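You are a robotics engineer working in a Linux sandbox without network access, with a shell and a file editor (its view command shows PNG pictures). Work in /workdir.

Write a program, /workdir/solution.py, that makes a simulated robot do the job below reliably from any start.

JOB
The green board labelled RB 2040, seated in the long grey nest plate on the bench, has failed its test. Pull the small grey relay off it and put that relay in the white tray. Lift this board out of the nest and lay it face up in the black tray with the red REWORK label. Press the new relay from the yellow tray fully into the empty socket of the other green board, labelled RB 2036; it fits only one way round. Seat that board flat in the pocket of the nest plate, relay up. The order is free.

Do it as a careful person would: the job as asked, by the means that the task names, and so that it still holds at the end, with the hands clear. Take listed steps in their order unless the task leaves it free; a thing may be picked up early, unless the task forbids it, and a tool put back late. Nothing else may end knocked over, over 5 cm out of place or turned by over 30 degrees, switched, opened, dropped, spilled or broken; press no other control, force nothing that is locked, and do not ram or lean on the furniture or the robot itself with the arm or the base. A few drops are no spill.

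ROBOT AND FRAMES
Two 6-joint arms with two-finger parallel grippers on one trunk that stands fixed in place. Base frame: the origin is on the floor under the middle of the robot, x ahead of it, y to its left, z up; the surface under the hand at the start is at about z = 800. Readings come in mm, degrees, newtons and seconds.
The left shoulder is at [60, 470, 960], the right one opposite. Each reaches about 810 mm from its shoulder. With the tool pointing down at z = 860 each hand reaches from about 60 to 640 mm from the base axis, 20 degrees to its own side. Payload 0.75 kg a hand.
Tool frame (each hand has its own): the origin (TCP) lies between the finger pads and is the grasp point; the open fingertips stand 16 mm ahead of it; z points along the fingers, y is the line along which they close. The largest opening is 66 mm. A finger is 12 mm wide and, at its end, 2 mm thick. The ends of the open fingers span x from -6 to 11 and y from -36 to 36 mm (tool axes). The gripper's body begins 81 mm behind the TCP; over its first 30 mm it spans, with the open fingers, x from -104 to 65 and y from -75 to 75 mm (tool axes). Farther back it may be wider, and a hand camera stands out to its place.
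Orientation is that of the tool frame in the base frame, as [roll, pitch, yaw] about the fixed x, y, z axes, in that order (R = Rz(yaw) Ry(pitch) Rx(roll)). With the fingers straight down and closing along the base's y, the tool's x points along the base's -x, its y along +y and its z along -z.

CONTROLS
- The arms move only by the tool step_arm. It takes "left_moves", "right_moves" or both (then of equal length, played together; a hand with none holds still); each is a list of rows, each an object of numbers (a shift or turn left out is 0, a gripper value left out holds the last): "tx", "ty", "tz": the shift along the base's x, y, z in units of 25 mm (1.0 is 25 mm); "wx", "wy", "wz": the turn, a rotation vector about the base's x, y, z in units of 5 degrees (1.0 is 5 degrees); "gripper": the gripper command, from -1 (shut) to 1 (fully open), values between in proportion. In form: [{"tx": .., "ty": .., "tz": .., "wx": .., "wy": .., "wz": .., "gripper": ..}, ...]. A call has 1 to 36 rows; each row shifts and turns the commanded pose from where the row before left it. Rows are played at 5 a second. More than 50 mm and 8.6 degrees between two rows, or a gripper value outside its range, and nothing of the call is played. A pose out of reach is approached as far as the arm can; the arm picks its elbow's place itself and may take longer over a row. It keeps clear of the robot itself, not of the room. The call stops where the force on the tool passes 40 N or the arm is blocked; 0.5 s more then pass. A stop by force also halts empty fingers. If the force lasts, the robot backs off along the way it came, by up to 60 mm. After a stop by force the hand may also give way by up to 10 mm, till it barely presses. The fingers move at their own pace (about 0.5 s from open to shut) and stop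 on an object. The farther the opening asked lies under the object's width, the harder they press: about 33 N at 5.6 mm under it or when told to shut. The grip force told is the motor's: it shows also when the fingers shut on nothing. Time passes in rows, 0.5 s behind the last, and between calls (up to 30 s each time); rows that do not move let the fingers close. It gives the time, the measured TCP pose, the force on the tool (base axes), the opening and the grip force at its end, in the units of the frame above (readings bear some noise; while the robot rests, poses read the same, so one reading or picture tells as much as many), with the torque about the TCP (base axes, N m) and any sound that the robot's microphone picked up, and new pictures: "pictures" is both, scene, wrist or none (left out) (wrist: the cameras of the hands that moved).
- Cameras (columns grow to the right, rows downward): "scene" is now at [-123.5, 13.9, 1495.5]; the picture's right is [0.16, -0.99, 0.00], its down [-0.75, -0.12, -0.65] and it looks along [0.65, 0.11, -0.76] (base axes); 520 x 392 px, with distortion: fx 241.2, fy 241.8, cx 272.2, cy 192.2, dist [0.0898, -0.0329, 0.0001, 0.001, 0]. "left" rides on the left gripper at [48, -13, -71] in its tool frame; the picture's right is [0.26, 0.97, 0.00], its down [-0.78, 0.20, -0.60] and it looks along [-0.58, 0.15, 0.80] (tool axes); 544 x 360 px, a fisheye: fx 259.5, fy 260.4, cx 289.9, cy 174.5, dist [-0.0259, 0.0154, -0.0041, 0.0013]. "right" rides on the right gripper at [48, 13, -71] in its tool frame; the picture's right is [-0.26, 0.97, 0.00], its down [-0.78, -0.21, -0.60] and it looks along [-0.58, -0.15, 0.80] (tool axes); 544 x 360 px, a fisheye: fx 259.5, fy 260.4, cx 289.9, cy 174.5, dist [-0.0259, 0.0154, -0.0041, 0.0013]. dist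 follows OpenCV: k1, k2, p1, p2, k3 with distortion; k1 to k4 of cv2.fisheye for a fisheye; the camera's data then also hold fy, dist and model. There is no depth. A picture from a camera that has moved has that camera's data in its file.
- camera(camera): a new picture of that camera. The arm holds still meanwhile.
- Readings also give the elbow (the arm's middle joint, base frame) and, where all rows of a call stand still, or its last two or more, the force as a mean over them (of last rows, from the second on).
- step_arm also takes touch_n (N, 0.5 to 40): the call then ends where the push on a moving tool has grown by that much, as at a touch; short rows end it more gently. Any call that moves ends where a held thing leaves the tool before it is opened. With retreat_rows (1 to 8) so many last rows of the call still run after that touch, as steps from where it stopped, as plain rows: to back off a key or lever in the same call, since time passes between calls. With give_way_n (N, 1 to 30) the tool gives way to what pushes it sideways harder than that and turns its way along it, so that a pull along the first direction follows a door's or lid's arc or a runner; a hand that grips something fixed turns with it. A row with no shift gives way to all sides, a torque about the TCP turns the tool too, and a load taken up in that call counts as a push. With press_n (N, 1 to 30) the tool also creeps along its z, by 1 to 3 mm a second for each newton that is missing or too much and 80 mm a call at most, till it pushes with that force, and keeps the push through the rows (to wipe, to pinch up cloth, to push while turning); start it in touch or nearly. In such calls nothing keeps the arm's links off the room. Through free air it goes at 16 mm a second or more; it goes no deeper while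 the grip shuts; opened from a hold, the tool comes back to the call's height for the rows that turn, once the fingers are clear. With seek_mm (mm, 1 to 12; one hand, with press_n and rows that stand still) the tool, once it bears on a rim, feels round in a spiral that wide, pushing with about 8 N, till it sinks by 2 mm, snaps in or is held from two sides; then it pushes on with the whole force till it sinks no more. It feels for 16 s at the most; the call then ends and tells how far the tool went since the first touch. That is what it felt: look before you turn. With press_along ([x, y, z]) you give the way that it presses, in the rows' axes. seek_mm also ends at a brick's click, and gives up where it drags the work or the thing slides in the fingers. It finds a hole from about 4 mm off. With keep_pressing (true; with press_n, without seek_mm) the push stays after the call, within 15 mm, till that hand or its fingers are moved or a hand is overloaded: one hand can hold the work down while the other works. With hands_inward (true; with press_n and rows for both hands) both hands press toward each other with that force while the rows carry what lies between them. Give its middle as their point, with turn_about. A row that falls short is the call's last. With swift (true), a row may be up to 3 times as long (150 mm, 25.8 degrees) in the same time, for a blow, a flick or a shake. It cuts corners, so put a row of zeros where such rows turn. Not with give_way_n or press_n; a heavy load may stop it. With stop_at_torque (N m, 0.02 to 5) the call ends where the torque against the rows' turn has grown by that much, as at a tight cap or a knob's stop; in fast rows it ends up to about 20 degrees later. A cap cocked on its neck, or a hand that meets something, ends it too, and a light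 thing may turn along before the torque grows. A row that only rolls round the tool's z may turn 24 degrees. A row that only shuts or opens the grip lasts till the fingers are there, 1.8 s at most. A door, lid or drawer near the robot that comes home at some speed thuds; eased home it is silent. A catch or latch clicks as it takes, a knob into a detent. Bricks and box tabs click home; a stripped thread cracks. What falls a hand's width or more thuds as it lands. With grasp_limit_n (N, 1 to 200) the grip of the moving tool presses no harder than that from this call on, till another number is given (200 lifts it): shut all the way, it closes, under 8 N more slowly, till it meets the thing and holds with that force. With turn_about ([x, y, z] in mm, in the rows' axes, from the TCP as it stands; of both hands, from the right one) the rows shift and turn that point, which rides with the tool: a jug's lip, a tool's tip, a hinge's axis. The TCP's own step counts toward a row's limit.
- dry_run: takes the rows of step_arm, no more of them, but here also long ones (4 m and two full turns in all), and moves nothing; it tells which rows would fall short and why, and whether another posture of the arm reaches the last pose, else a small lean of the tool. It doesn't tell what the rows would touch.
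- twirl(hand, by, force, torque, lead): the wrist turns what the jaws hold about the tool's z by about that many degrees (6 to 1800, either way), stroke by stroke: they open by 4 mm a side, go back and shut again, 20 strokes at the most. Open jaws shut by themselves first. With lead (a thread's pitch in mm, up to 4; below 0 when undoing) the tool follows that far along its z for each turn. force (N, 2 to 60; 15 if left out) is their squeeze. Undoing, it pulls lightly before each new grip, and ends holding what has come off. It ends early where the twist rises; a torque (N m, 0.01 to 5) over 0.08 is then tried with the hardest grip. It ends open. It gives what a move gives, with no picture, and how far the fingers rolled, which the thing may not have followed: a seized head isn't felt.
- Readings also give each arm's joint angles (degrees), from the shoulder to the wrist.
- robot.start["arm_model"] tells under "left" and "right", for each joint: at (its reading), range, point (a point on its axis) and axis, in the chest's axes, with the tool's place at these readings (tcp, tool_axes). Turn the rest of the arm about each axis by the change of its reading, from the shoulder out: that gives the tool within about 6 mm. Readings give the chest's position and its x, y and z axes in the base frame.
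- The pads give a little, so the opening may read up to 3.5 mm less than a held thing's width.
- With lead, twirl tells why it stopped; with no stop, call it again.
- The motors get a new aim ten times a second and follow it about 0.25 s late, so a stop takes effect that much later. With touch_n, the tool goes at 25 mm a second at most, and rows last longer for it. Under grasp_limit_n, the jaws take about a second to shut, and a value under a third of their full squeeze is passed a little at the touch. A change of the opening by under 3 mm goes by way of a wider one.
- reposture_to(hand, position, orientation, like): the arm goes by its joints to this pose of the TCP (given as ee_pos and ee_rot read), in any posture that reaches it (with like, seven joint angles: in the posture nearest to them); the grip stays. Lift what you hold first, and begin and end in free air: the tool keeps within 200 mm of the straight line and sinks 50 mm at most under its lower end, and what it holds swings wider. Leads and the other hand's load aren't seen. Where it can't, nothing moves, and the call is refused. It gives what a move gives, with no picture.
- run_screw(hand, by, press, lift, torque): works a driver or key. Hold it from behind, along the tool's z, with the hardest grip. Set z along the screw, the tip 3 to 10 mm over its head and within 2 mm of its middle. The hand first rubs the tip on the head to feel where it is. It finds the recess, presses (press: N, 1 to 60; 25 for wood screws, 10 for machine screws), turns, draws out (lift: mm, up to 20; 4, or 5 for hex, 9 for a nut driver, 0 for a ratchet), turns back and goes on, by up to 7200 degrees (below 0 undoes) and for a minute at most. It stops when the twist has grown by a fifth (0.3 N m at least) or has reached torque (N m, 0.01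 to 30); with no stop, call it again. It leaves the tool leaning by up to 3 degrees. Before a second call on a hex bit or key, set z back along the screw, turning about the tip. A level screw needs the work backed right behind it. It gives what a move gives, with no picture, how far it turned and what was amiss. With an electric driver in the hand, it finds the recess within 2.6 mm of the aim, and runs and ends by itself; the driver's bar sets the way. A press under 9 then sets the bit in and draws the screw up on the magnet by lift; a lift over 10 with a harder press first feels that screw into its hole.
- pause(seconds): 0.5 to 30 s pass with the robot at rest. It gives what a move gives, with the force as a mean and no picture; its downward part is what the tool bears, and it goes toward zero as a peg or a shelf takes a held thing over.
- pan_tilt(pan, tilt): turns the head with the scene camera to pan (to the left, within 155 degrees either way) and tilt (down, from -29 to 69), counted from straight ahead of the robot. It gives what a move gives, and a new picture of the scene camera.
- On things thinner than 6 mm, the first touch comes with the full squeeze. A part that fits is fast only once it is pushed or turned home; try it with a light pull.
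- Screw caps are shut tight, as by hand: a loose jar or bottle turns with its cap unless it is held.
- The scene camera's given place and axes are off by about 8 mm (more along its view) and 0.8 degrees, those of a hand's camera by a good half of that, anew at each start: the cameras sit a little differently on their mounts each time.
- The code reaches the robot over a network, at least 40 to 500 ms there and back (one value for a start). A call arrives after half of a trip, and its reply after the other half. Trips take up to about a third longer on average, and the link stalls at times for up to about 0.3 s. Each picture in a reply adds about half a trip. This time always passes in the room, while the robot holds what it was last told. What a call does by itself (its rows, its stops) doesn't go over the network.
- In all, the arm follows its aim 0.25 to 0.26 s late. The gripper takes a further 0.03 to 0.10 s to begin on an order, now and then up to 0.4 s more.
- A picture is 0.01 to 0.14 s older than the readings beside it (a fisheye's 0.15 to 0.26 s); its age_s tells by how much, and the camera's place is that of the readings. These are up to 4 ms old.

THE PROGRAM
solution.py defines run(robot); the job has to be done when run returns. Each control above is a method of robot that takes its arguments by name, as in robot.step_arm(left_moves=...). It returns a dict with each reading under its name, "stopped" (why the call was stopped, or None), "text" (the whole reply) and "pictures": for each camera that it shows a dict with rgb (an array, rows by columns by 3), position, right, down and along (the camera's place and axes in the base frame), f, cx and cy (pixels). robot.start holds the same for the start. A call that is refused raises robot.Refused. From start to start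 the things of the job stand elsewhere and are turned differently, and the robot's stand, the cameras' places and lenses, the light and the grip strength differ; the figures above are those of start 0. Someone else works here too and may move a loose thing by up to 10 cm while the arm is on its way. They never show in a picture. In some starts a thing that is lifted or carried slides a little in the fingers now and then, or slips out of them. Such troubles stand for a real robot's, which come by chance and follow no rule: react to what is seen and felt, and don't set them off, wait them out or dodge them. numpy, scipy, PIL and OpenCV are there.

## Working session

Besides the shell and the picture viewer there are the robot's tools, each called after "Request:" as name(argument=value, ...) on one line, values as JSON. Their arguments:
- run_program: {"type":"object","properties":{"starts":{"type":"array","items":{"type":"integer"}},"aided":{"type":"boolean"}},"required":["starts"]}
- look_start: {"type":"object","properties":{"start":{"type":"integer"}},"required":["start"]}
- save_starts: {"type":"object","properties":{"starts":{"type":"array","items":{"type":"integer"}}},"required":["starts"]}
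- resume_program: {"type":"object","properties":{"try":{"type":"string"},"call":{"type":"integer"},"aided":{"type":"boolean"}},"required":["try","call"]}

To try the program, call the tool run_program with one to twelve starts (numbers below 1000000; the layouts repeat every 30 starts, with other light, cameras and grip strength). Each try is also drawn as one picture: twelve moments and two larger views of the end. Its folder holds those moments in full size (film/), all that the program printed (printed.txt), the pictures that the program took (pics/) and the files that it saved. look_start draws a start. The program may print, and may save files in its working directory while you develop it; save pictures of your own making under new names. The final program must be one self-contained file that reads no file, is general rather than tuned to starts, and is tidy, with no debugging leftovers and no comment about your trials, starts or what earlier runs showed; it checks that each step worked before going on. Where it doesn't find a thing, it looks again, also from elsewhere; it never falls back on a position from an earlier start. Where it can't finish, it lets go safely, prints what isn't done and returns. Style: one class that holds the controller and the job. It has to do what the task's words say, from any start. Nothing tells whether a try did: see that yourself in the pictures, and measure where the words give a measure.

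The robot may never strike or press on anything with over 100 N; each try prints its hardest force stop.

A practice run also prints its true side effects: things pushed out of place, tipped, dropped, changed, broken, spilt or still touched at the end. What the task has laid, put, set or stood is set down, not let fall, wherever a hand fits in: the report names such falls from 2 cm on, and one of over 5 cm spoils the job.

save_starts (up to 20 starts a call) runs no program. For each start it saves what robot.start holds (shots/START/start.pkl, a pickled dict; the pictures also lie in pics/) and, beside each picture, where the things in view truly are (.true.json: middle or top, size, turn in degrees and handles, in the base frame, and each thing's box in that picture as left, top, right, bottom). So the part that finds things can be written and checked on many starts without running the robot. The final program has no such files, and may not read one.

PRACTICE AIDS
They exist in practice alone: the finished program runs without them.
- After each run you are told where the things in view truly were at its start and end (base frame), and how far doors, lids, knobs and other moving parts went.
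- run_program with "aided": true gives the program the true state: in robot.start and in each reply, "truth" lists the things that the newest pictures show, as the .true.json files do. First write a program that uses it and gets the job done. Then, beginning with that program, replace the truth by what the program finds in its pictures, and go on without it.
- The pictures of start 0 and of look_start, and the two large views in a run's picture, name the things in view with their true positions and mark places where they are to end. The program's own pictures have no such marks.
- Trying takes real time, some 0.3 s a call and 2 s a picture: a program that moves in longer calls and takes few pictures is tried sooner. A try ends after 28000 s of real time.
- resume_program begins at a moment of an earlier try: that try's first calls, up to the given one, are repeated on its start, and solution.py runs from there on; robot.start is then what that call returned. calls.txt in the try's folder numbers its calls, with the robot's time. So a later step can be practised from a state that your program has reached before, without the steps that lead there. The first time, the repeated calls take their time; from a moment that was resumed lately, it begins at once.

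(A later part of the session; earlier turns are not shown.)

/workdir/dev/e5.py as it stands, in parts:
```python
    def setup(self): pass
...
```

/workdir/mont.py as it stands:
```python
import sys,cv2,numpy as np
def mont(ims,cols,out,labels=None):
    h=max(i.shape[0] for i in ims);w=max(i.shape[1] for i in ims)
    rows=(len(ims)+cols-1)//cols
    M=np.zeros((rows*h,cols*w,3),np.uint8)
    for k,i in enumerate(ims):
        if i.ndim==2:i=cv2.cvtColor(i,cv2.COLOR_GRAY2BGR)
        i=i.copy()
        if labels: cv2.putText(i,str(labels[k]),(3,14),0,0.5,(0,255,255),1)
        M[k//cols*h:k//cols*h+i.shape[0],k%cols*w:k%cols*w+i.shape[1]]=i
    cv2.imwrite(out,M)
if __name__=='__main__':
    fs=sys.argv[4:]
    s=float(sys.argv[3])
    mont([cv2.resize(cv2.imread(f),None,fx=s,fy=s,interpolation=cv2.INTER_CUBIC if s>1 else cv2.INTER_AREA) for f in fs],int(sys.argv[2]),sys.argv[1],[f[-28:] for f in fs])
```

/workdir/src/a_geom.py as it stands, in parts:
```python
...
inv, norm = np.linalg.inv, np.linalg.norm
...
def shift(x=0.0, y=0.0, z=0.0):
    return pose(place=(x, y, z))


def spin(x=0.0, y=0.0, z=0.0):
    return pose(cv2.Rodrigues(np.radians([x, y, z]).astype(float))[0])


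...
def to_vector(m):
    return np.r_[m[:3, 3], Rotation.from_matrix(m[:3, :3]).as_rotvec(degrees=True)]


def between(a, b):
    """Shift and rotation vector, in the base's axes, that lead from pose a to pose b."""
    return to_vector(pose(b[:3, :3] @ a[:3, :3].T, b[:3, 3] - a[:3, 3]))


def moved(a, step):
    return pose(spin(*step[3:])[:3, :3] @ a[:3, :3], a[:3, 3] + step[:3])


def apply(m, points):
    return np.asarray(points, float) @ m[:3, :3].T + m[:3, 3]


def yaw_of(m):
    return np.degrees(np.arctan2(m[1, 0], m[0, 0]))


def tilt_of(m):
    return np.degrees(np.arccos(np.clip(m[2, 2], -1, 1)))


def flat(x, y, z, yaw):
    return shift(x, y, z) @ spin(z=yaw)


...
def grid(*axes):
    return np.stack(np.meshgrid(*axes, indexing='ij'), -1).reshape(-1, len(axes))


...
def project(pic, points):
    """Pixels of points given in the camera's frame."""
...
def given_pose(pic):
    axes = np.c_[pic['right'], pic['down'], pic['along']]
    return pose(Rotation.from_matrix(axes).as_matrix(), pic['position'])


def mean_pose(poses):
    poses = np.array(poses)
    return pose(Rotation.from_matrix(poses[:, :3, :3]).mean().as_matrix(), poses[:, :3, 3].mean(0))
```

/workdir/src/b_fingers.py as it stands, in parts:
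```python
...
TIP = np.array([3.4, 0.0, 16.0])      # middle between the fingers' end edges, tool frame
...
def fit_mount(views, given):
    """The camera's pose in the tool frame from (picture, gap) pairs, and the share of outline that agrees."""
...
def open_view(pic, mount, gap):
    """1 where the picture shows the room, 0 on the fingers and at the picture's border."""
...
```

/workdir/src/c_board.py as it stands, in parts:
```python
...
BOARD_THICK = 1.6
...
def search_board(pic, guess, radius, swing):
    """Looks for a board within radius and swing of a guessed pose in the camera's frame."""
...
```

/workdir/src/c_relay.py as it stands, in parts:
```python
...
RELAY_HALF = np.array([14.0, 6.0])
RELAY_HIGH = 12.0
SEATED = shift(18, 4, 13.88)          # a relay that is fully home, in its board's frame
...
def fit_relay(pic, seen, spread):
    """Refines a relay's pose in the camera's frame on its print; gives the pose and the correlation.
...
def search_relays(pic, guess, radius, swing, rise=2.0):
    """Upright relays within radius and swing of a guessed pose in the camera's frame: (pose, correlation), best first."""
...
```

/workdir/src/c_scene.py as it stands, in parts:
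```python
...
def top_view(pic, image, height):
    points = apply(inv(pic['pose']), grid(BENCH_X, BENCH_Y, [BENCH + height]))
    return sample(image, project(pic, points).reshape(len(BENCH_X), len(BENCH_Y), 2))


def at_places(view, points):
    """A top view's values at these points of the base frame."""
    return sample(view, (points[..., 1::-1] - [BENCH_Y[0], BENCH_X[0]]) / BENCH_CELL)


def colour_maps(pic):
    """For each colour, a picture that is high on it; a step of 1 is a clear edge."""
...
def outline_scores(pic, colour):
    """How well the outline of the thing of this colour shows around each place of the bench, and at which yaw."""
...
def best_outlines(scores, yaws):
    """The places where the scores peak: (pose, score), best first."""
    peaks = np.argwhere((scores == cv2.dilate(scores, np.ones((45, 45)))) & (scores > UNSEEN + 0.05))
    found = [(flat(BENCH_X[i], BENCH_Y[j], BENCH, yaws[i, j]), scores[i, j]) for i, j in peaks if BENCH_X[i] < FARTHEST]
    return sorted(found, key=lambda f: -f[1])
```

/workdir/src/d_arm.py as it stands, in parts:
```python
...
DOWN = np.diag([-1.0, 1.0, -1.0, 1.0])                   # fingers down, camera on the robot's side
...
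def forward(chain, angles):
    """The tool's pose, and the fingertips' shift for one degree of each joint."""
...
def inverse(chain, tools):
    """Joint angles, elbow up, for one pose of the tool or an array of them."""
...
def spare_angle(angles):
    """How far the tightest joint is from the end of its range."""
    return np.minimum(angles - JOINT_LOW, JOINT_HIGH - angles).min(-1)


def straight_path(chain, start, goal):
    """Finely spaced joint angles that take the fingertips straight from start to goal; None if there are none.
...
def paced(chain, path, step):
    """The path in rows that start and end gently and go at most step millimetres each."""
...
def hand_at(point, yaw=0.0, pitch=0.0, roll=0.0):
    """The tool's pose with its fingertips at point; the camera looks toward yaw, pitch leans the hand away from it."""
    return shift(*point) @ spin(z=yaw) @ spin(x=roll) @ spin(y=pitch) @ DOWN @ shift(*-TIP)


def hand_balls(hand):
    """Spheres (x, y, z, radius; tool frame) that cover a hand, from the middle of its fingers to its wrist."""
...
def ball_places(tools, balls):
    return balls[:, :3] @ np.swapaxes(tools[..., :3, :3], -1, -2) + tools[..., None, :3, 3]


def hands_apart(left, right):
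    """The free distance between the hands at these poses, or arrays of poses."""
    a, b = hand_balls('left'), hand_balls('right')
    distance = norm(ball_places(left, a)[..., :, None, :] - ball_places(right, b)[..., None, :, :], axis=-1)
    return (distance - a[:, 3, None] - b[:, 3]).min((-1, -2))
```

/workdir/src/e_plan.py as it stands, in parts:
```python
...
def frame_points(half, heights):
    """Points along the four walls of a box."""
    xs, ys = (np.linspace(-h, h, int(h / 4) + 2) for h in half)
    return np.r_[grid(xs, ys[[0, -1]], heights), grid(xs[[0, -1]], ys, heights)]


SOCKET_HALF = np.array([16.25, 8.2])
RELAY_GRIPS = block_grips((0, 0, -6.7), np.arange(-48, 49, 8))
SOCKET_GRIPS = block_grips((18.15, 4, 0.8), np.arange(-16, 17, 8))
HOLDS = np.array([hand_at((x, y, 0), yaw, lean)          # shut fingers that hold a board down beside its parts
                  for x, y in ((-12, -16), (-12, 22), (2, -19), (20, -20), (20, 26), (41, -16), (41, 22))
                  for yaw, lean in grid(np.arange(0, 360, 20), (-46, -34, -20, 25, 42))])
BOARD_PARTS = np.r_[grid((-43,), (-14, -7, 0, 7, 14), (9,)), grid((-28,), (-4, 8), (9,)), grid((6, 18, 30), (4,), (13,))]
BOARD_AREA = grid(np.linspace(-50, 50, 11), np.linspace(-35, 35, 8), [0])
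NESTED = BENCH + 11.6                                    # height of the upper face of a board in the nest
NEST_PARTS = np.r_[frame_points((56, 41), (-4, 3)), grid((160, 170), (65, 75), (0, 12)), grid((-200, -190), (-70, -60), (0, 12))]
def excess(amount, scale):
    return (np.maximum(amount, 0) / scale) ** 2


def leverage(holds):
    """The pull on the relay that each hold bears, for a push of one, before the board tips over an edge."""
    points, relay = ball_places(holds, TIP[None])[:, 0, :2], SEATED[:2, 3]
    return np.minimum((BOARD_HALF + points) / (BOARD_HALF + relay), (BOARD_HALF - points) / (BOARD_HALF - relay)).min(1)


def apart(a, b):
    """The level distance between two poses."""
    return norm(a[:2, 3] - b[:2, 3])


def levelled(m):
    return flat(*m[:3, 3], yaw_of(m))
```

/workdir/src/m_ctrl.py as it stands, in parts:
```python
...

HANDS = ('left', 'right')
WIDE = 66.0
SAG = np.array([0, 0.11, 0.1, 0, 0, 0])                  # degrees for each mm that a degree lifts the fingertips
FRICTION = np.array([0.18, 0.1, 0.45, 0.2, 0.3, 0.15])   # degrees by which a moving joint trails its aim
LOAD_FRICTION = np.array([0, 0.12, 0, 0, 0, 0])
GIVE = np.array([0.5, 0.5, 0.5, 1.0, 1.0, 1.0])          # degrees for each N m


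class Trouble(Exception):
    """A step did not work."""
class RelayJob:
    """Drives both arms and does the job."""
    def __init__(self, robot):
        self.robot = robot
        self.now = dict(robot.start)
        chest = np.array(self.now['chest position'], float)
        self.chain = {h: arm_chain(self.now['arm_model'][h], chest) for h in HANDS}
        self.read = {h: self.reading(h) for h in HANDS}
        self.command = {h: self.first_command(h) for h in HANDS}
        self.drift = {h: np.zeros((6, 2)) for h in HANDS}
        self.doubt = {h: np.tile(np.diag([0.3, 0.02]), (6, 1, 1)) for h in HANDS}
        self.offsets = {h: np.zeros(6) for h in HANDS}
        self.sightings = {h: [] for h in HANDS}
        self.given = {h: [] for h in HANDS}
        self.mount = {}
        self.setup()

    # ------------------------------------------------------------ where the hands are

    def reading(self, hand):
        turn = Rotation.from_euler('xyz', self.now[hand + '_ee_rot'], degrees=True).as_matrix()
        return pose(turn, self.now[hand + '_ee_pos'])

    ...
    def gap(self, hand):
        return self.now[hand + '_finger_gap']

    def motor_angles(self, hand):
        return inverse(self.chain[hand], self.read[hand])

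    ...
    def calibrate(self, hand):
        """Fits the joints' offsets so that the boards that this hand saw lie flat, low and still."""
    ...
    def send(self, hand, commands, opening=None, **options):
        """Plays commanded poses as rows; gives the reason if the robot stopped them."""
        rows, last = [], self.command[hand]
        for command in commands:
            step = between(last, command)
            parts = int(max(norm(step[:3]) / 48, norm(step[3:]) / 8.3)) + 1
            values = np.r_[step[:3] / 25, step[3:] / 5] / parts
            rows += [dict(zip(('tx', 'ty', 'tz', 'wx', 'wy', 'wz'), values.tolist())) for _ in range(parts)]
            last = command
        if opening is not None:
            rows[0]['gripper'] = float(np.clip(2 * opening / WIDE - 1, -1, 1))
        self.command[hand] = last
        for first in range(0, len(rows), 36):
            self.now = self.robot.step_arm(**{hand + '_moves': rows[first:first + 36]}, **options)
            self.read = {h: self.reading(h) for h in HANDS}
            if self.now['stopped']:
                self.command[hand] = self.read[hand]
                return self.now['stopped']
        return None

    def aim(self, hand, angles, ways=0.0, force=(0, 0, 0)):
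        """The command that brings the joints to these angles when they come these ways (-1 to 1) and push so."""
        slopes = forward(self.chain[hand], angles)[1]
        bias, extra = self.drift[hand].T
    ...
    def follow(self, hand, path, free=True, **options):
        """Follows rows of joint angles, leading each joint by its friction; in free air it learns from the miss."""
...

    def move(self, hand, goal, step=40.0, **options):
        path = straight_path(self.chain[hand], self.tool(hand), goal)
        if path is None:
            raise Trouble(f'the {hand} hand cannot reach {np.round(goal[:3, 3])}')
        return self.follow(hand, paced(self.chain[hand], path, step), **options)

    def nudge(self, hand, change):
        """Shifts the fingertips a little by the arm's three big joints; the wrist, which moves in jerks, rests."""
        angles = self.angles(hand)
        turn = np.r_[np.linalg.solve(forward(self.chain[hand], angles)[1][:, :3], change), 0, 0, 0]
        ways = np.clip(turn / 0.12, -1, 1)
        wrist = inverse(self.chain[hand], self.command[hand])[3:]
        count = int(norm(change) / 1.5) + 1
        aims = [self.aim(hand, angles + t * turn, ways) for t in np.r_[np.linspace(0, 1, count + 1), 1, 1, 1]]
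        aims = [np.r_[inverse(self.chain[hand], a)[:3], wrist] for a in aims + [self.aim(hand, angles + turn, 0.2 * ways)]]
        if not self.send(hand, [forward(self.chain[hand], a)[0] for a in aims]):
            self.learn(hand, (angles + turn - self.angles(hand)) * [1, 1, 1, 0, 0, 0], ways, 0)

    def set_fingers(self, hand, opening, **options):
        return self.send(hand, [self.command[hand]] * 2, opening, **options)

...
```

View /workdir/view/a.png

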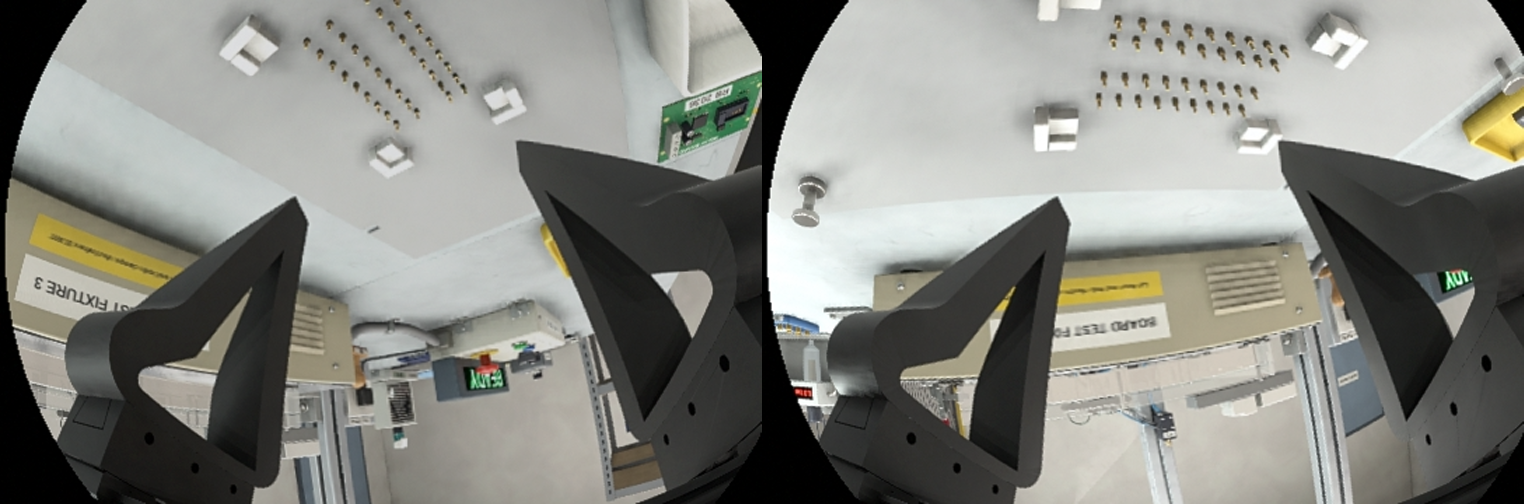

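```bash
cd /workdir && python - <<'E'
p='src/m_ctrl.py';s=open(p).read()
s=s.replace("""        self.mount = {}
        self.setup()
""","""        self.mount = {}
        self.place = {}                     # where each thing was last seen; a relay in a socket has no entry
        self.plugged = {OLD_BOARD}          # the boards that bear a relay
        self.held = {}                      # for each hand that holds a thing: its name, pose in the hand, width, origin
        self.untouched = {}                 # for each hand and board: where it first saw the board since it last moved
        self.skew = np.zeros(3)             # what the head's camera is off by
""")
s=s.replace("""HANDS = ('left', 'right')
""","""HANDS = ('left', 'right')
OTHER = dict(left='right', right='left')
PARKED = dict(left=hand_at((250, 450, 1000)), right=hand_at((250, -450, 1000)))
OLD_BOARD, NEW_BOARD, OLD_RELAY, NEW_RELAY = 'board RB 2040', 'board RB 2036', 'the old relay', 'the new relay'
BOARDS = (OLD_BOARD, NEW_BOARD)
CRUISE = BENCH + 65                                      # fingertips at this height pass over everything
""")
s=s.replace("""                return self.now['stopped']
        return None
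""","""                return self.now['stopped']
            if any('out of reach' in key for key in self.now):
                self.command[hand] = self.aim(hand, self.angles(hand))
                return 'out of reach'
        return None
""")
a=s.index("    def move(self");b=s.index("    def nudge(")
s=s[:a]+'''    def move(self, hand, goal, step=40.0, **options):
        """Takes the fingertips straight to the goal. The joints' friction can set off a stop, so it tries twice."""
        for pace in (step, step / 2):
            path = straight_path(self.chain[hand], self.tool(hand), goal)
            if path is None:
                raise Trouble(f'the {hand} hand cannot reach {np.round(goal[:3, 3])}')
            stopped = self.follow(hand, paced(self.chain[hand], path, pace), **options)
            self.check_grip(hand)
            if not stopped or not options.get('free', True):
                return
        raise Trouble(f'the {hand} arm was stopped: {stopped}')

'''+s[b:]
a=s.index("    def set_fingers(")
s=s[:a]+'''    def push(self, hand, newtons):
        """Builds up a downward push from where the hand rests, and keeps it; with zero, it eases off."""
        angles = self.angles(hand)
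        self.send(hand, [self.aim(hand, angles, 0, (0, 0, -newtons * share)) for share in (0.3, 0.55, 0.8, 1, 1)])

    def set_fingers(self, hand, opening):
        self.send(hand, [self.command[hand]] * 3, opening)

    def check_grip(self, hand):
        load = self.held.get(hand)
        if load and self.gap(hand) < load['width'] - 6:
            self.place[load['name']] = self.tool(hand) @ self.held.pop(hand)['pose']
            raise Trouble(f'{load["name"]} slipped out of the {hand} hand')

    def travel(self, hand, goal, opening=None):
        """Takes an empty hand to the goal by the first of several ways that is clear."""
        chain, start, obstacles = self.chain[hand], self.tool(hand), self.obstacles()

        def raised(tool, height):
            return shift(z=max(0.0, height - apply(tool, TIP)[2])) @ tool

        def leg(a, b):
            path = straight_path(chain, a, b)
            return np.linspace(inverse(chain, a), inverse(chain, b), 81) if path is None else path

        ways = [[raised(start, h), *via, raised(goal, h)]
                for via in ([], [PARKED[hand]]) for h in (CRUISE, CRUISE + 50, CRUISE + 120)]
        for way in [[]] + ways:
            stops = [start, *way, goal]
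            legs = [leg(a, b) for a, b in zip(stops, stops[1:]) if not np.allclose(a, b)]
            tools = np.array([forward(chain, angles)[0] for path in legs for angles in path[::4]])
            tips = ball_places(tools, TIP[None])[:, 0]
            astray = norm(tips[:, None, :2] - tips[[0, -1], :2], axis=2).min(1) > 15
            room = np.minimum(self.room(hand, tools, obstacles), self.elbow_room(hand, tools))
            if room.min() > min(15, room[0] - 3, room[-1] - 3) and not np.any(astray & (tips[:, 2] < CRUISE - 20)):
                rows = np.concatenate([legs[0][:1]] + [paced(chain, path, 35.0)[1:] for path in legs])
                stopped = self.follow(hand, rows, opening=opening)
                if stopped and norm(self.tips(hand) - tips[-1]) > 60:
                    raise Trouble(f'the {hand} arm was stopped: {stopped}')
                return self.move(hand, goal, 8, opening=opening) if stopped else None
        raise Trouble(f'the {hand} hand has no clear way to {np.round(goal[:3, 3])}')

    def park(self, hand):
        if norm(between(self.tool(hand), PARKED[hand])) > 25:
            self.travel(hand, PARKED[hand])

'''
open(p,'w').write(s)
E
cat > src/n_look.py <<'E'
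    # ------------------------------------------------------------ looking with the head

    def head_picture(self):
        """A picture of the head's camera, with the arms and their loads masked."""
        pic = dict(self.robot.camera(camera='scene')['pictures']['scene'])
        pic['pose'] = shift(*-self.skew) @ given_pose(pic)
        pic['open'] = np.ones(pic['rgb'].shape[:2], np.float32)
        for hand in HANDS:
            tool, balls = self.tool(hand), hand_balls(hand)
            joints = self.chain[hand]['shoulder'], self.now[hand + '_elbow'], apply(tool, (0, 0, -self.chain[hand]['hand']))
            parts = list(zip(ball_places(tool, balls), balls[:, 3] + 15))
            parts += [(point, 50) for a, b in zip(joints, joints[1:]) for point in np.linspace(a, b, 9)]
            if hand in self.held and self.held[hand]['name'] in BOARDS:
                parts += [(point, 12) for point in apply(tool @ self.held[hand]['pose'], BOARD_AREA)]
            for point, radius in parts:
                seen = apply(inv(pic['pose']), point)
                centre = tuple(np.round(project(pic, seen)).astype(int).tolist())
                cv2.circle(pic['open'], centre, int(pic['f'] * radius / max(seen[2], 100)) + 1, 0, -1)
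        pic['colours'] = colour_maps(pic)
        return pic

    def head_views(self):
        """Pictures of the bench, first as the head stands and then from other angles."""
        yield self.head_picture()
        for pan in (5, 35, -30, 10):
            self.robot.pan_tilt(pan=pan, tilt=52)
            yield self.head_picture()

    def survey(self):
        """Finds the trays and both boards. The nest lies behind the trays, so its board is the farther one."""
        for hand in HANDS:
            self.park(hand)
        for pic in self.head_views():
            found = {colour: best_outlines(*outline_scores(pic, colour)) for colour in OUTLINES}
            if all(found[colour] and found[colour][0][1] > 0.52 for colour in TRAYS) and len(found['green']) > 1:
                break
        else:
            raise Trouble('the three trays and the two boards are not all in view')
        self.place.update({colour: found[colour][0][0] for colour in TRAYS})
        loose, nested = sorted((place for place, _ in found['green'][:2]), key=lambda place: place[0, 3])
        self.place[NEW_BOARD] = shift(z=BOARD_THICK) @ loose
        eye = pic['pose'][:3, 3] - nested[:3, 3]
        self.place[OLD_BOARD] = self.place['nest'] = shift(*eye * (NESTED - BENCH) / eye[2]) @ nested
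        self.bare = top_view(pic, pic['colours']['bare'], 0)
        self.nest_hand = self.nearest_hand(nested)
        guess = self.place['nest']
        pics = self.inspect(self.nest_hand, OLD_BOARD, 3)
        if max(self.relay_on(pic)[1] for pic in pics) < 0.8:
            raise Trouble('the board in the nest shows no relay')
        change = np.r_[(self.place[OLD_BOARD] - guess)[:2, 3], 0]
        self.skew = self.skew - change
        for name in (*TRAYS, NEW_BOARD):
            self.place[name] = shift(*change) @ self.place[name]
        self.bare = ndimage.shift(self.bare, change[:2] / BENCH_CELL, order=0)
        self.place['nest'] = self.place[OLD_BOARD]
        self.nest_group = self.sightings[self.nest_hand][-1]['group']

    def tray_moved(self, colour, pic=None):
        """Looks whether a tray still stands where it stood, and notes its new place if it does not."""
        scores, yaws = outline_scores(pic or self.head_picture(), colour)
        before = self.place[colour]
        nearby = [found for found in best_outlines(scores, yaws) if apart(found[0], before) < 130]
        stayed = at_places(cv2.dilate(scores, np.ones((7, 7))), before[None, :3, 3])[0]
        if nearby and nearby[0][1] > max(0.45, stayed + 0.08):
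            self.place[colour] = nearby[0][0]
        return self.place[colour] is not before

    def look_over(self):
        """Notes the new places of trays and boards that have moved."""
        pic = self.head_picture()
        for colour in TRAYS:
            self.tray_moved(colour, pic)
        self.bare = top_view(pic, pic['colours']['bare'], 0)
        found = [place for place, _ in best_outlines(*outline_scores(pic, 'green'))[:2]]
        strays = [place for place in found if all(apart(place, self.place[name]) > 25 for name in BOARDS)]
        for name in BOARDS:
            if strays and all(apart(place, self.place[name]) > 25 for place in found):
                nearest = min(strays, key=lambda place: apart(place, self.place[name]))
                self.place[name] = shift(z=self.floor_at(nearest) + BOARD_THICK - BENCH) @ nearest

    # ------------------------------------------------------------ looking with the hands

    def picture(self, hand):
        """A picture of the hand's camera, with the camera's true pose and the part not hidden by the fingers."""
        pic = dict(self.robot.camera(camera=hand)['pictures'][hand])
        camera = given_pose(pic)
        self.given[hand].append(inv(self.reading(hand)) @ camera)
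        self.read[hand] = camera @ inv(mean_pose(self.given[hand]))
        if hand in self.mount:
            pic['open'] = open_view(pic, self.mount[hand], self.gap(hand))
            pic['pose'] = self.tool(hand) @ self.mount[hand]
        return pic

    def find_mount(self, hand):
        """Measures how the camera sits to the fingers; that needs something bright behind them."""
        pic = self.picture(hand)
        mount, share = fit_mount([(pic, self.gap(hand))], mean_pose(self.given[hand]))
        if share > 0.75:
            self.mount[hand] = mount
        return share > 0.75

    def viewpoints(self, hand, point):
        """Takes the hand to one good view of the point after another, each unlike those before."""
        for yaw, x in ((0, 0), (-50, 40), (50, 40), (0, 80)):
            if hand not in self.mount:
                self.travel(hand, shift(x, 0, -x) @ PARKED[hand] @ spin(z=yaw), WIDE)
                self.find_mount(hand)
        if hand not in self.mount:
            raise Trouble(f'the {hand} camera does not show the fingers clearly')
        views = np.array([flat(*point, yaw) @ hand_at((-back, 0, max(high, CRUISE - point[2])), 0, lean) for yaw, lean, back, high
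                          in grid(np.arange(0, 360, 20), (-42, -28, -14, 0, 15), (0, 30, 60, 90), (50, 90))])
        cameras = views @ self.mount[hand]
        sight = point - cameras[:, :3, 3]
        distance = norm(sight, axis=1)
        aside = np.degrees(np.arccos((sight * cameras[:, :3, 2]).sum(1) / distance))
        slant = np.degrees(np.arccos(-sight[:, 2] / distance))
        cost = self.strain(hand, views, self.obstacles()) + excess(aside, 18) + excess(slant - 35, 12) + excess(distance - 150, 30)
        cost[self.elbow_room(hand, views) < 30] = np.inf
        for _ in range(7):
            if np.isinf(cost.min()):
                return
            view = views[np.argmin(cost + turn_between(views, self.tool(hand)) / 100)]
            cost += 4 * np.exp(-(turn_between(views, view) / 35) ** 2)
            self.travel(hand, view, WIDE)
            yield

    def inspect(self, hand, name, count=1):
        """Goes and looks at a thing till it has seen it count times, and the arm is calibrated."""
        pics = []
        for _ in self.viewpoints(hand, self.place[name][:3, 3]):
            pic = self.picture(hand)
            if self.see(hand, name, pic):
                pics.append(pic)
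            if len(pics) >= count and (name not in BOARDS or len(self.sightings[hand]) >= 3):
                break
        if not pics:
            raise Trouble(f'{name} is not to be seen near {np.round(self.place[name][:2, 3])}')
        return pics

    def see(self, hand, name, pic=None):
        """Measures where a lying thing is; tells whether it is in view."""
        return (self.see_board if name in BOARDS else self.see_relay)(hand, name, pic or self.picture(hand))

    def see_board(self, hand, name, pic):
        other = self.place[BOARDS[name == OLD_BOARD]]
        for radius, swing, least in ((8, 5, 11), (40, 180, 14), (120, 180, 14)):
            seen, count = search_board(pic, inv(pic['pose']) @ self.place[name], radius, swing)
            board = pic['pose'] @ seen
            if count >= least and apart(board, other) > 50:
                break
        else:
            return False
        pic['board'], sightings = seen, self.sightings[hand]
        rest = flat(*board[:2, 3], self.floor_at(board) + BOARD_THICK, yaw_of(board))
        if len(sightings) < 3 or (tilt_of(board) < 3 and abs(board[2, 3] - rest[2, 3]) < 8):
            first = self.untouched.get((hand, name))
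            if not first or apart(board, self.place[name]) > (25 if len(sightings) < 3 else 6):
                first = self.untouched[hand, name] = dict(group=len(sightings), about=rest)
            sightings.append(dict(first, spread=1 if count > 17 else 2, angles=self.motor_angles(hand),
                                  board=self.mount[hand] @ seen))
            self.calibrate(hand)
            board = levelled(self.tool(hand) @ self.mount[hand] @ seen)
        self.place[name] = board
        return True

    def see_relay(self, hand, name, pic):
        for radius, swing in ((12, 180), (90, 180)):
            for seen, match in search_relays(pic, inv(pic['pose']) @ self.place[name], radius, swing):
                relay = levelled(pic['pose'] @ seen)
                others = [self.place[board] @ SEATED for board in self.plugged]
                others += [self.place[other] for other in (OLD_RELAY, NEW_RELAY) if other != name and other in self.place]
                if match > 0.9 and all(apart(relay, other) > 12 for other in others):
                    self.place[name] = relay
                    return True
        return False

    def relay_on(self, pic):
        """How far the relay on the board in this picture is from home, and how well its print shows."""
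        seen, match = fit_relay(pic, pic['board'] @ SEATED, [0.3, 0.3, 3, 0.05, 0.05, 2])
        return to_vector(inv(pic['board'] @ SEATED) @ seen), match

    def see_load(self, hand):
        """Measures how the held thing lies in the fingers; gives the picture."""
        pic, load = self.picture(hand), self.held[hand]
        guess = inv(self.mount[hand]) @ load['pose']
        if load['name'] in BOARDS:
            for tilt in [(0, 0)] + [(a * x, a * y) for a in (10, 22) for x, y in ((0, -1), (0, 1), (1, 0), (-1, 0))]:
                seen, count = search_board(pic, guess @ SEATED @ spin(*tilt) @ inv(SEATED), 10, 7.5)
                if count >= 10:
                    load['pose'], pic['board'] = self.mount[hand] @ seen, seen
                    break
        else:
            for seen, match in search_relays(pic, guess, 8, 10)[:1]:
                if match > 0.8:
                    load['pose'] = load['pose'] @ levelled(inv(guess) @ seen)
        return pic

E
cat > src/o_plan.py <<'E'
    # ------------------------------------------------------------ planning

    def nearest_hand(self, place):
        return min(HANDS, key=lambda hand: norm(self.chain[hand]['shoulder'] - place[:3, 3]))

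    def in_tray(self, colour, place, points=((0, 0, 0),)):
        return bool(np.all(abs(apply(inv(self.place[colour]) @ place, points)[:, :2]) < TRAYS[colour][:2]))

    def floor_at(self, place):
        """The height of what a thing at this place rests on."""
        if apart(place, self.place['nest']) < 50:
            return NESTED - BOARD_THICK
        return BENCH + TRAY_FLOOR * any(self.in_tray(colour, place) for colour in TRAYS)

    def obstacles(self, *without):
        """Points on the things that stand on the bench."""
        shapes = {colour: frame_points(size[:2], np.arange(size[2], 0, -12)) for colour, size in TRAYS.items()}
        shapes.update({'nest': NEST_PARTS, OLD_BOARD: BOARD_PARTS, NEW_BOARD: BOARD_PARTS})
        points = [apply(self.place[name], shape) for name, shape in shapes.items() if name in self.place and name not in without]
        return cKDTree(np.concatenate([np.zeros((1, 3))] + points))

    def room(self, hand, tools, obstacles):
        """The free distance around the hand at these poses: to the things, the bench and the machine behind the nest."""
        balls = hand_balls(hand)
        places = ball_places(tools, balls)
        free = np.minimum(obstacles.query(places, distance_upper_bound=70)[0], places[..., 2] - BENCH + 30 * (balls[:, 2] > -40))
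        if 'nest' in self.place:
            free = np.minimum(free, self.place['nest'][0, 3] + 160 - places[..., 0])
        return (free - balls[:, 3]).min(-1)

    def elbow_room(self, hand, tools):
        """The free distance to the other hand as it stands."""
        return hands_apart(**{hand: tools, OTHER[hand]: self.tool(OTHER[hand])})

    def strain(self, hand, tools, obstacles):
        """How awkward each of these poses is; infinite where it is out of reach or too tight."""
        angles = inverse(self.chain[hand], tools)
        spare = np.minimum(spare_angle(angles), spare_angle(inverse(self.chain[hand], shift(z=45) @ tools)))
        room = np.zeros(spare.shape)
        room[spare > 4] = self.room(hand, tools[spare > 4], obstacles)
        lean = np.degrees(np.arccos(np.clip(-tools[..., 2, 2], -1, 1)))
        slant = np.degrees(np.arccos(np.clip(tools[..., 2, :3] @ (0.456, 0, -0.89), -1, 1)))
        cost = (excess(lean, 30) + excess(slant - 50, 15) + excess(60 - angles[..., 2], 12)
                + excess(20 - spare, 10) + excess(18 - room, 6))
        return np.where(room > 4, cost, np.inf)

    def grips(self, name):
        """The ways to grip a thing, in its own frame, and the half size of what the fingers close on."""
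        if name not in BOARDS:
            return RELAY_GRIPS, RELAY_HALF
        return (SEATED @ RELAY_GRIPS, RELAY_HALF) if name in self.plugged else (SOCKET_GRIPS, SOCKET_HALF)

    def black_spots(self):
        return np.array([self.place['black'] @ flat(x, 0, TRAY_FLOOR + BOARD_THICK, yaw)
                         for x, yaw in grid((-50, -25, 0, 25, 50), (0, 180))])

    def white_spots(self):
        return np.array([self.place['white'] @ flat(0, 0, TRAY_FLOOR + RELAY_HIGH, yaw) for yaw in range(0, 360, 10)])

    def free_spots(self, name):
        """Bare places between the arms where a board can lie for a while."""
        xs = np.arange(BENCH_X[0] + 100, self.place['nest'][0, 3] + 30, 20)
        spots = np.array([flat(x, y, BENCH + BOARD_THICK, yaw) for x, y, yaw in grid(xs, np.arange(-220, 221, 20), np.arange(0, 360, 30))])
        spots = spots[at_places(self.bare, ball_places(spots, 1.15 * BOARD_AREA)).mean(1) > 0.98]
        room = self.obstacles(name).query(ball_places(spots, BOARD_AREA + (0, 0, 9)), distance_upper_bound=30)[0]
        return spots[room.min(1) > 16]

    def carry_way(self, hand, name, in_hand, start, goal):
        """The lowest safe way of a held thing: the tool's poses above both ends, or None."""
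        obstacles, board = self.obstacles(name), name in BOARDS
        line = cKDTree(np.linspace(start[:2, 3], goal[:2, 3], 50))
        passed = line.query(obstacles.data[:, :2])[0] < (80 if board else 40)
        level = obstacles.data[passed, 2].max(initial=BENCH) + (18 if board else RELAY_HIGH + 12)
        level = max(level, goal[2, 3] + 15)
        for extra in (0, 12, 25):
            ends = [shift(z=level + extra - end[2, 3]) @ end @ inv(in_hand) for end in (start, goal)]
            path = straight_path(self.chain[hand], *ends)
            if path is not None:
                tools = np.array([forward(self.chain[hand], angles)[0] for angles in path[::4]])
                if self.room(hand, tools, obstacles).min() > 10:
                    return ends
        return None

    def carry_costs(self, hand, name, grips, starts, goals):
        """For each start, goal and grip, how awkward it is to take a thing from the one to the other."""
        obstacles = self.obstacles(name)
        first, last = (self.strain(hand, ends[:, None] @ grips, obstacles) for ends in (starts, goals))
        return first[:, None] + last + excess(turn_between(starts[:, None], goals), 150)[..., None]

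    def plan_carry(self, name, goals, hands):
        """Hand, grip and target that bring a thing to one of the goals, or else to a spot from which it can go on."""
        grips, start = self.grips(name)[0], self.place[name]
        options = []
        for hand in hands:
            cost = self.carry_costs(hand, name, grips, start[None], goals)[0]
            options += [(cost[i, g], hand, grips[g], goals[i], True) for i, g in np.argwhere(np.isfinite(cost))]
        spots = self.free_spots(name) if name in BOARDS else []
        for hand in HANDS if len(spots) else ():
            onward = np.min([self.carry_costs(h, name, grips, spots, goals).min((1, 2)) for h in hands], axis=0)
            cost = self.carry_costs(hand, name, grips, start[None], spots)[0] + onward[:, None] + 6
            options += [(cost[i, g], hand, grips[g], spots[i], False) for i, g in np.argwhere(np.isfinite(cost))]
        for _, hand, grip, target, final in sorted(options, key=lambda option: option[0])[:300]:
            if self.carry_way(hand, name, inv(grip), start, target):
                return hand, grip, target, final
        raise Trouble(f'no hand can take {name} to its place')

    def plan_pull(self):
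        """The hand that grips the old relay, its grip, where it sets the board down, and how the other hand holds it."""
        board, obstacles = self.place[OLD_BOARD], self.obstacles(OLD_BOARD)
        grips, in_tray = SEATED @ RELAY_GRIPS, self.black_spots()
        spots = np.concatenate([in_tray, [board], self.free_spots(OLD_BOARD)])
        onward = 8 + np.min([self.carry_costs(h, OLD_BOARD, SOCKET_GRIPS, spots, in_tray).min((1, 2)) for h in HANDS], axis=0)
        onward = np.minimum(onward, 30)
        onward[:len(in_tray)] = 0
        options = []
        for puller, holder in OTHER.items():
            between_hands = hands_apart(**{puller: grips[:, None], holder: HOLDS})
            pair = np.where(between_hands > 8, excess(30 - between_hands, 8), np.inf) + excess(0.6 - leverage(HOLDS), 0.25)
            on_board = self.room(holder, shift(z=BENCH + 50) @ HOLDS, cKDTree(BOARD_PARTS + (0, 0, BENCH + 50)))
            pair += np.where(on_board > 6, excess(14 - on_board, 4), np.inf)
            pull = self.carry_costs(puller, OLD_BOARD, grips, board[None], spots)[0] + onward[:, None]
            pull += self.strain(puller, self.white_spots()[:, None] @ RELAY_GRIPS, obstacles).min(0)
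            for i in np.flatnonzero(np.isfinite(pull.min(1))):
                cost = pull[i][:, None] + pair + self.strain(holder, spots[i] @ HOLDS, obstacles)
                options += [(cost[g].min(), puller, grips[g], spots[i], HOLDS[cost[g].argmin()])
                            for g in np.flatnonzero(np.isfinite(cost.min(1)))]
        for _, puller, grip, spot, hold in sorted(options, key=lambda option: option[0])[:300]:
            if self.carry_way(puller, OLD_BOARD, inv(grip), board, spot):
                return puller, grip, spot, hold
        raise Trouble('both hands cannot get at the old board together')

E
cat >> src/e_plan.py <<'E'
def turn_between(a, b):
    """The angle between poses, or arrays of poses."""
    return np.degrees(np.arccos(np.clip(((a[..., :3, :3] * b[..., :3, :3]).sum((-1, -2)) - 1) / 2, -1, 1)))


E
cd dev && cat > t_plan.py <<'E'
from lib import *
class R: pass
def desc(G):
    d=G@shift(*TIP)@inv(DOWN);y,p,r=Rotation.from_matrix(d[:3,:3]).as_euler('ZYX',degrees=True);return '(%.0f,%.0f|y%.0f p%.0f)'%(*d[:2,3],y,p)
def P(M): return '(%.0f,%.0f,%.0f)'%(*M[:2,3],yaw_of(M))
def job(s):
    o=pickle.load(open(f'../shots/{s}/start.pkl','rb'));r=R();r.start=o;j=RelayJob(r)
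    c=o['pictures']['scene'];c['pose']=given_pose(c);c['open']=np.ones(c['rgb'].shape[:2],np.float32)
    T={}
    for f in glob.glob(f'../shots/{s}/pics/*.true.json'):
        for t in json.load(open(f))['things']: T[t['name']]=t
    for k,n,z in (('white','weighing tray',800),('black','rework tray',800),('yellow','relay tray',800),(OLD_BOARD,'relay board',811.6),('nest','relay board',811.6),(NEW_BOARD,'empty-socket board',801.6)):
        t=T[n];j.place[k]=flat(*t.get('centre',t.get('top'))[:2],z,t['yaw'])
    c['colours']=colour_maps(c);w=best_outlines(*outline_scores(c,'white'))[0][0];c['pose']=shift(*(j.place['white']-w)[:3,3])@c['pose']
    j.bare=top_view(c,c['colours']['bare'],0);return j
if __name__=='__main__':
  for s in map(int,sys.argv[1:]):
    j=job(s);t0=time.time();line=f'{s} nest{P(j.place["nest"])} '
    def st(h,M,n): return '%.1f/e%.0f'%(j.strain(h,M[None],j.obstacles(n))[0],inverse(j.chain[h],M)[2])
    try:
        p,g,sp,ho=j.plan_pull();line+=f'{p} {desc(g)} {st(p,j.place["nest"]@g,OLD_BOARD)} spot{P(sp)} tray={j.in_tray("black",sp)} {st(p,sp@g,OLD_BOARD)} hold{desc(ho)} {st(OTHER[p],sp@ho,OLD_BOARD)} ap {hands_apart(**{p:g,OTHER[p]:ho}):.0f} t{time.time()-t0:.0f}'
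    except Trouble as e: line+=str(e)
    j.place[OLD_BOARD]=j.black_spots()[4];j.plugged={NEW_BOARD};line+='\n     ';t0=time.time()
    try:
        for _ in range(3):
            h,g,t,f=j.plan_carry(NEW_BOARD,j.place['nest'][None],[j.nearest_hand(j.place['nest'])]);line+=f' {P(j.place[NEW_BOARD])} {h} {desc(g)} {st(h,j.place[NEW_BOARD]@g,NEW_BOARD)} {st(h,t@g,NEW_BOARD)} ->';j.place[NEW_BOARD]=t
            if f: break
    except Trouble as e: line+=str(e)
    print(line,'t%.0f'%(time.time()-t0),flush=True)
E
(python t_plan.py 0 1 2 3 4 5 6 7 8 9 > /tmp/a.txt 2>&1 &  python t_plan.py 10 11 12 13 14 15 16 17 18 19 > /tmp/b.txt 2>&1; wait); cat /tmp/a.txt /tmp/b.txt
```

```text
Traceback (most recent call last):
  File "/workdir/dev/t_plan.py", line 1, in <module>
    from lib import *
  File "/workdir/dev/lib.py", line 4, in <module>
    for _f in sorted(glob.glob('/workdir/src/[a-y]_*.py')): exec(compile(open(_f).read(),_f,'exec'))
                                                                 ~~~~~~~^^^^^^^^^^^^^^^^^^^^^^^^^^^
  File "/workdir/src/n_look.py", line 3
    def head_picture(self):
IndentationError: unexpected indent
Traceback (most recent call last):
  File "/workdir/dev/t_plan.py", line 1, in <module>
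    from lib import *
  File "/workdir/dev/lib.py", line 4, in <module>
    for _f in sorted(glob.glob('/workdir/src/[a-y]_*.py')): exec(compile(open(_f).read(),_f,'exec'))
                                                                 ~~~~~~~^^^^^^^^^^^^^^^^^^^^^^^^^^^
  File "/workdir/src/n_look.py", line 3
    def head_picture(self):
IndentationError: unexpected indent
```

```bash
cd /workdir/dev && python - <<'E'
s=open('lib.py').read()
s=s.replace("for _f in sorted(glob.glob('/workdir/src/[a-y]_*.py')): exec(compile(open(_f).read(),_f,'exec'))","_s=''.join(open(_f).read() for _f in sorted(glob.glob('/workdir/src/[a-y]_*.py')));open('/tmp/all.py','w').write(_s);exec(compile(_s,'/tmp/all.py','exec'))")
s="import os;os.environ['OPENBLAS_NUM_THREADS']='1'\n"+s
open('lib.py','w').write(s)
E
(python t_plan.py 0 1 2 3 4 5 6 7 8 9 > /tmp/a.txt 2>&1 &  python t_plan.py 10 11 12 13 14 15 16 17 18 19 > /tmp/b.txt 2>&1; wait); cat /tmp/a.txt /tmp/b.txt
```

```text
0 nest(500,112,90) left (18,4|y-90 p-32) 1.5/e78 spot(295,-60,92) tray=True 1.6/e57 hold(-12,-16|y-100 p25) 0.7/e62 ap 25 t2
      (289,305,90) left (18,4|y90 p8) 0.1/e131 0.1/e57 -> t0
1 nest(548,60,90) left (18,4|y0 p32) 2.9/e46 spot(357,-142,84) tray=True 4.8/e40 hold(-12,22|y120 p25) 2.2/e112 ap 24 t1
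      (341,270,53) left (18,4|y0 p32) 1.1/e104 2.9/e46 -> t0
2 nest(550,181,90) left (18,4|y0 p32) 1.1/e65 spot(380,-39,90) tray=True 1.1/e72 hold(-12,22|y120 p25) 1.2/e89 ap 24 t1
      (315,413,-101) left (18,4|y90 p8) 0.1/e119 0.2/e57 -> t0
3 nest(500,18,90) left (18,4|y0 p32) 1.4/e54 spot(330,-152,90) tray=True 2.7/e47 hold(-12,22|y120 p25) 3.1/e118 ap 24 t1
      (305,180,-113) left (18,4|y90 p32) 1.1/e69 1.4/e54 -> t0
4 nest(500,193,90) left (18,4|y0 p32) 1.1/e81 spot(330,-27,90) tray=True 1.1/e84 hold(-12,22|y120 p25) 1.2/e92 ap 24 t1
      (290,445,7) left (18,4|y0 p0) 0.0/e129 0.0/e65 -> t0
5 nest(551,10,90) left (18,4|y0 p40) 6.5/e38 spot(381,-160,90) tray=True 5.5/e41 hold(-12,22|y-140 p25) 0.7/e90 ap 22 t1
      (286,159,114) left (18,4|y90 p40) 1.8/e106 4.3/e44 -> t0
6 nest(500,177,90) left (18,4|y0 p32) 1.1/e80 spot(330,-18,90) tray=True 1.2/e86 hold(-12,22|y120 p25) 1.2/e90 ap 24 t1
      (293,373,16) left (18,4|y0 p0) 0.0/e126 0.0/e62 -> t0
7 nest(500,184,90) left (18,4|y-90 p-32) 1.5/e91 spot(310,-59,88) tray=True 1.5/e59 hold(-12,-16|y-100 p25) 0.7/e61 ap 25 t1
      (286,398,-78) left (18,4|y0 p0) 0.0/e129 0.0/e63 -> t0
8 nest(500,-108,90) right (18,4|y-90 p-24) 0.6/e61 spot(360,0,180) tray=False 0.6/e76 hold(20,-20|y-120 p42) 2.2/e76 ap 23 t1
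      (287,63,74) right (18,4|y0 p-24) 0.6/e64 0.7/e58 -> t0
9 nest(455,10,90) left (18,4|y0 p32) 1.1/e65 spot(285,-160,90) tray=True 1.6/e53 hold(-12,22|y120 p25) 2.9/e125 ap 24 t2
      (276,165,178) left (18,4|y0 p16) 0.3/e112 1.0/e50 -> t0
10 nest(500,129,90) left (18,4|y0 p32) 1.1/e74 spot(330,-41,90) tray=True 1.1/e81 hold(-12,22|y120 p25) 1.3/e96 ap 24 t2
      (263,380,-89) left (18,4|y90 p8) 0.1/e127 0.1/e61 -> t0
11 nest(500,-128,90) right (18,4|y0 p-16) 0.4/e56 spot(400,-80,90) tray=False 0.3/e72 hold(41,-16|y0 p42) 3.6/e66 ap 22 t1
      (273,79,45) right (18,4|y0 p-24) 0.7/e57 0.6/e62 -> t0
12 nest(500,111,90) left (18,4|y0 p32) 1.1/e72 spot(330,-59,90) tray=True 1.1/e76 hold(-12,22|y120 p25) 1.4/e100 ap 24 t1
      (290,265,-119) left (18,4|y90 p8) 0.1/e109 0.1/e57 -> t0
13 nest(550,135,90) left (18,4|y0 p32) 1.1/e59 spot(380,-35,90) tray=True 1.1/e73 hold(-12,22|y120 p25) 1.3/e88 ap 24 t1
      (354,273,-28) left (18,4|y90 p16) 0.3/e103 0.4/e57 -> t0
14 nest(500,101,90) left (18,4|y0 p32) 1.1/e70 spot(285,-139,88) tray=True 1.1/e60 hold(-12,22|y120 p25) 2.2/e120 ap 24 t2
      (274,246,131) left (18,4|y90 p8) 0.1/e121 0.3/e54 -> t0
15 nest(500,-161,90) right (18,4|y-90 p-24) 0.6/e74 spot(520,-40,180) tray=False 2.7/e44 hold(2,-19|y-60 p42) 3.1/e58 ap 23 t1
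      (300,41,-74) right (18,4|y0 p0) 1.2/e47 0.9/e49 -> t0
16 nest(500,24,90) left (18,4|y0 p40) 1.8/e61 spot(302,-187,87) tray=True 3.8/e47 hold(-12,22|y-140 p25) 0.7/e111 ap 22 t1
      (295,278,1) left (18,4|y90 p24) 0.6/e126 1.7/e48 -> t0
17 nest(500,-114,90) right (18,4|y-90 p-16) 0.5/e55 spot(300,40,180) tray=False 0.3/e67 hold(2,-19|y-100 p42) 2.2/e104 ap 23 t2
      (274,150,48) left (18,4|y0 p0) 0.0/e102 0.0/e80 -> (300,60,60) right (18,4|y0 p-24) 0.6/e62 0.6/e59 -> t0
18 nest(500,108,90) left (18,4|y0 p32) 1.1/e71 spot(330,-62,90) tray=True 1.1/e75 hold(-12,22|y120 p25) 1.5/e100 ap 24 t1
      (272,280,-106) left (18,4|y90 p8) 0.1/e114 0.2/e56 -> t0
19 nest(500,-180,90) right (18,4|y-90 p-32) 1.5/e84 spot(300,140,180) tray=False 2.0/e53 hold(-12,-16|y-100 p25) 0.7/e110 ap 25 t1
      (295,42,141) right (18,4|y-90 p-8) 0.4/e53 0.1/e63 -> t0
```

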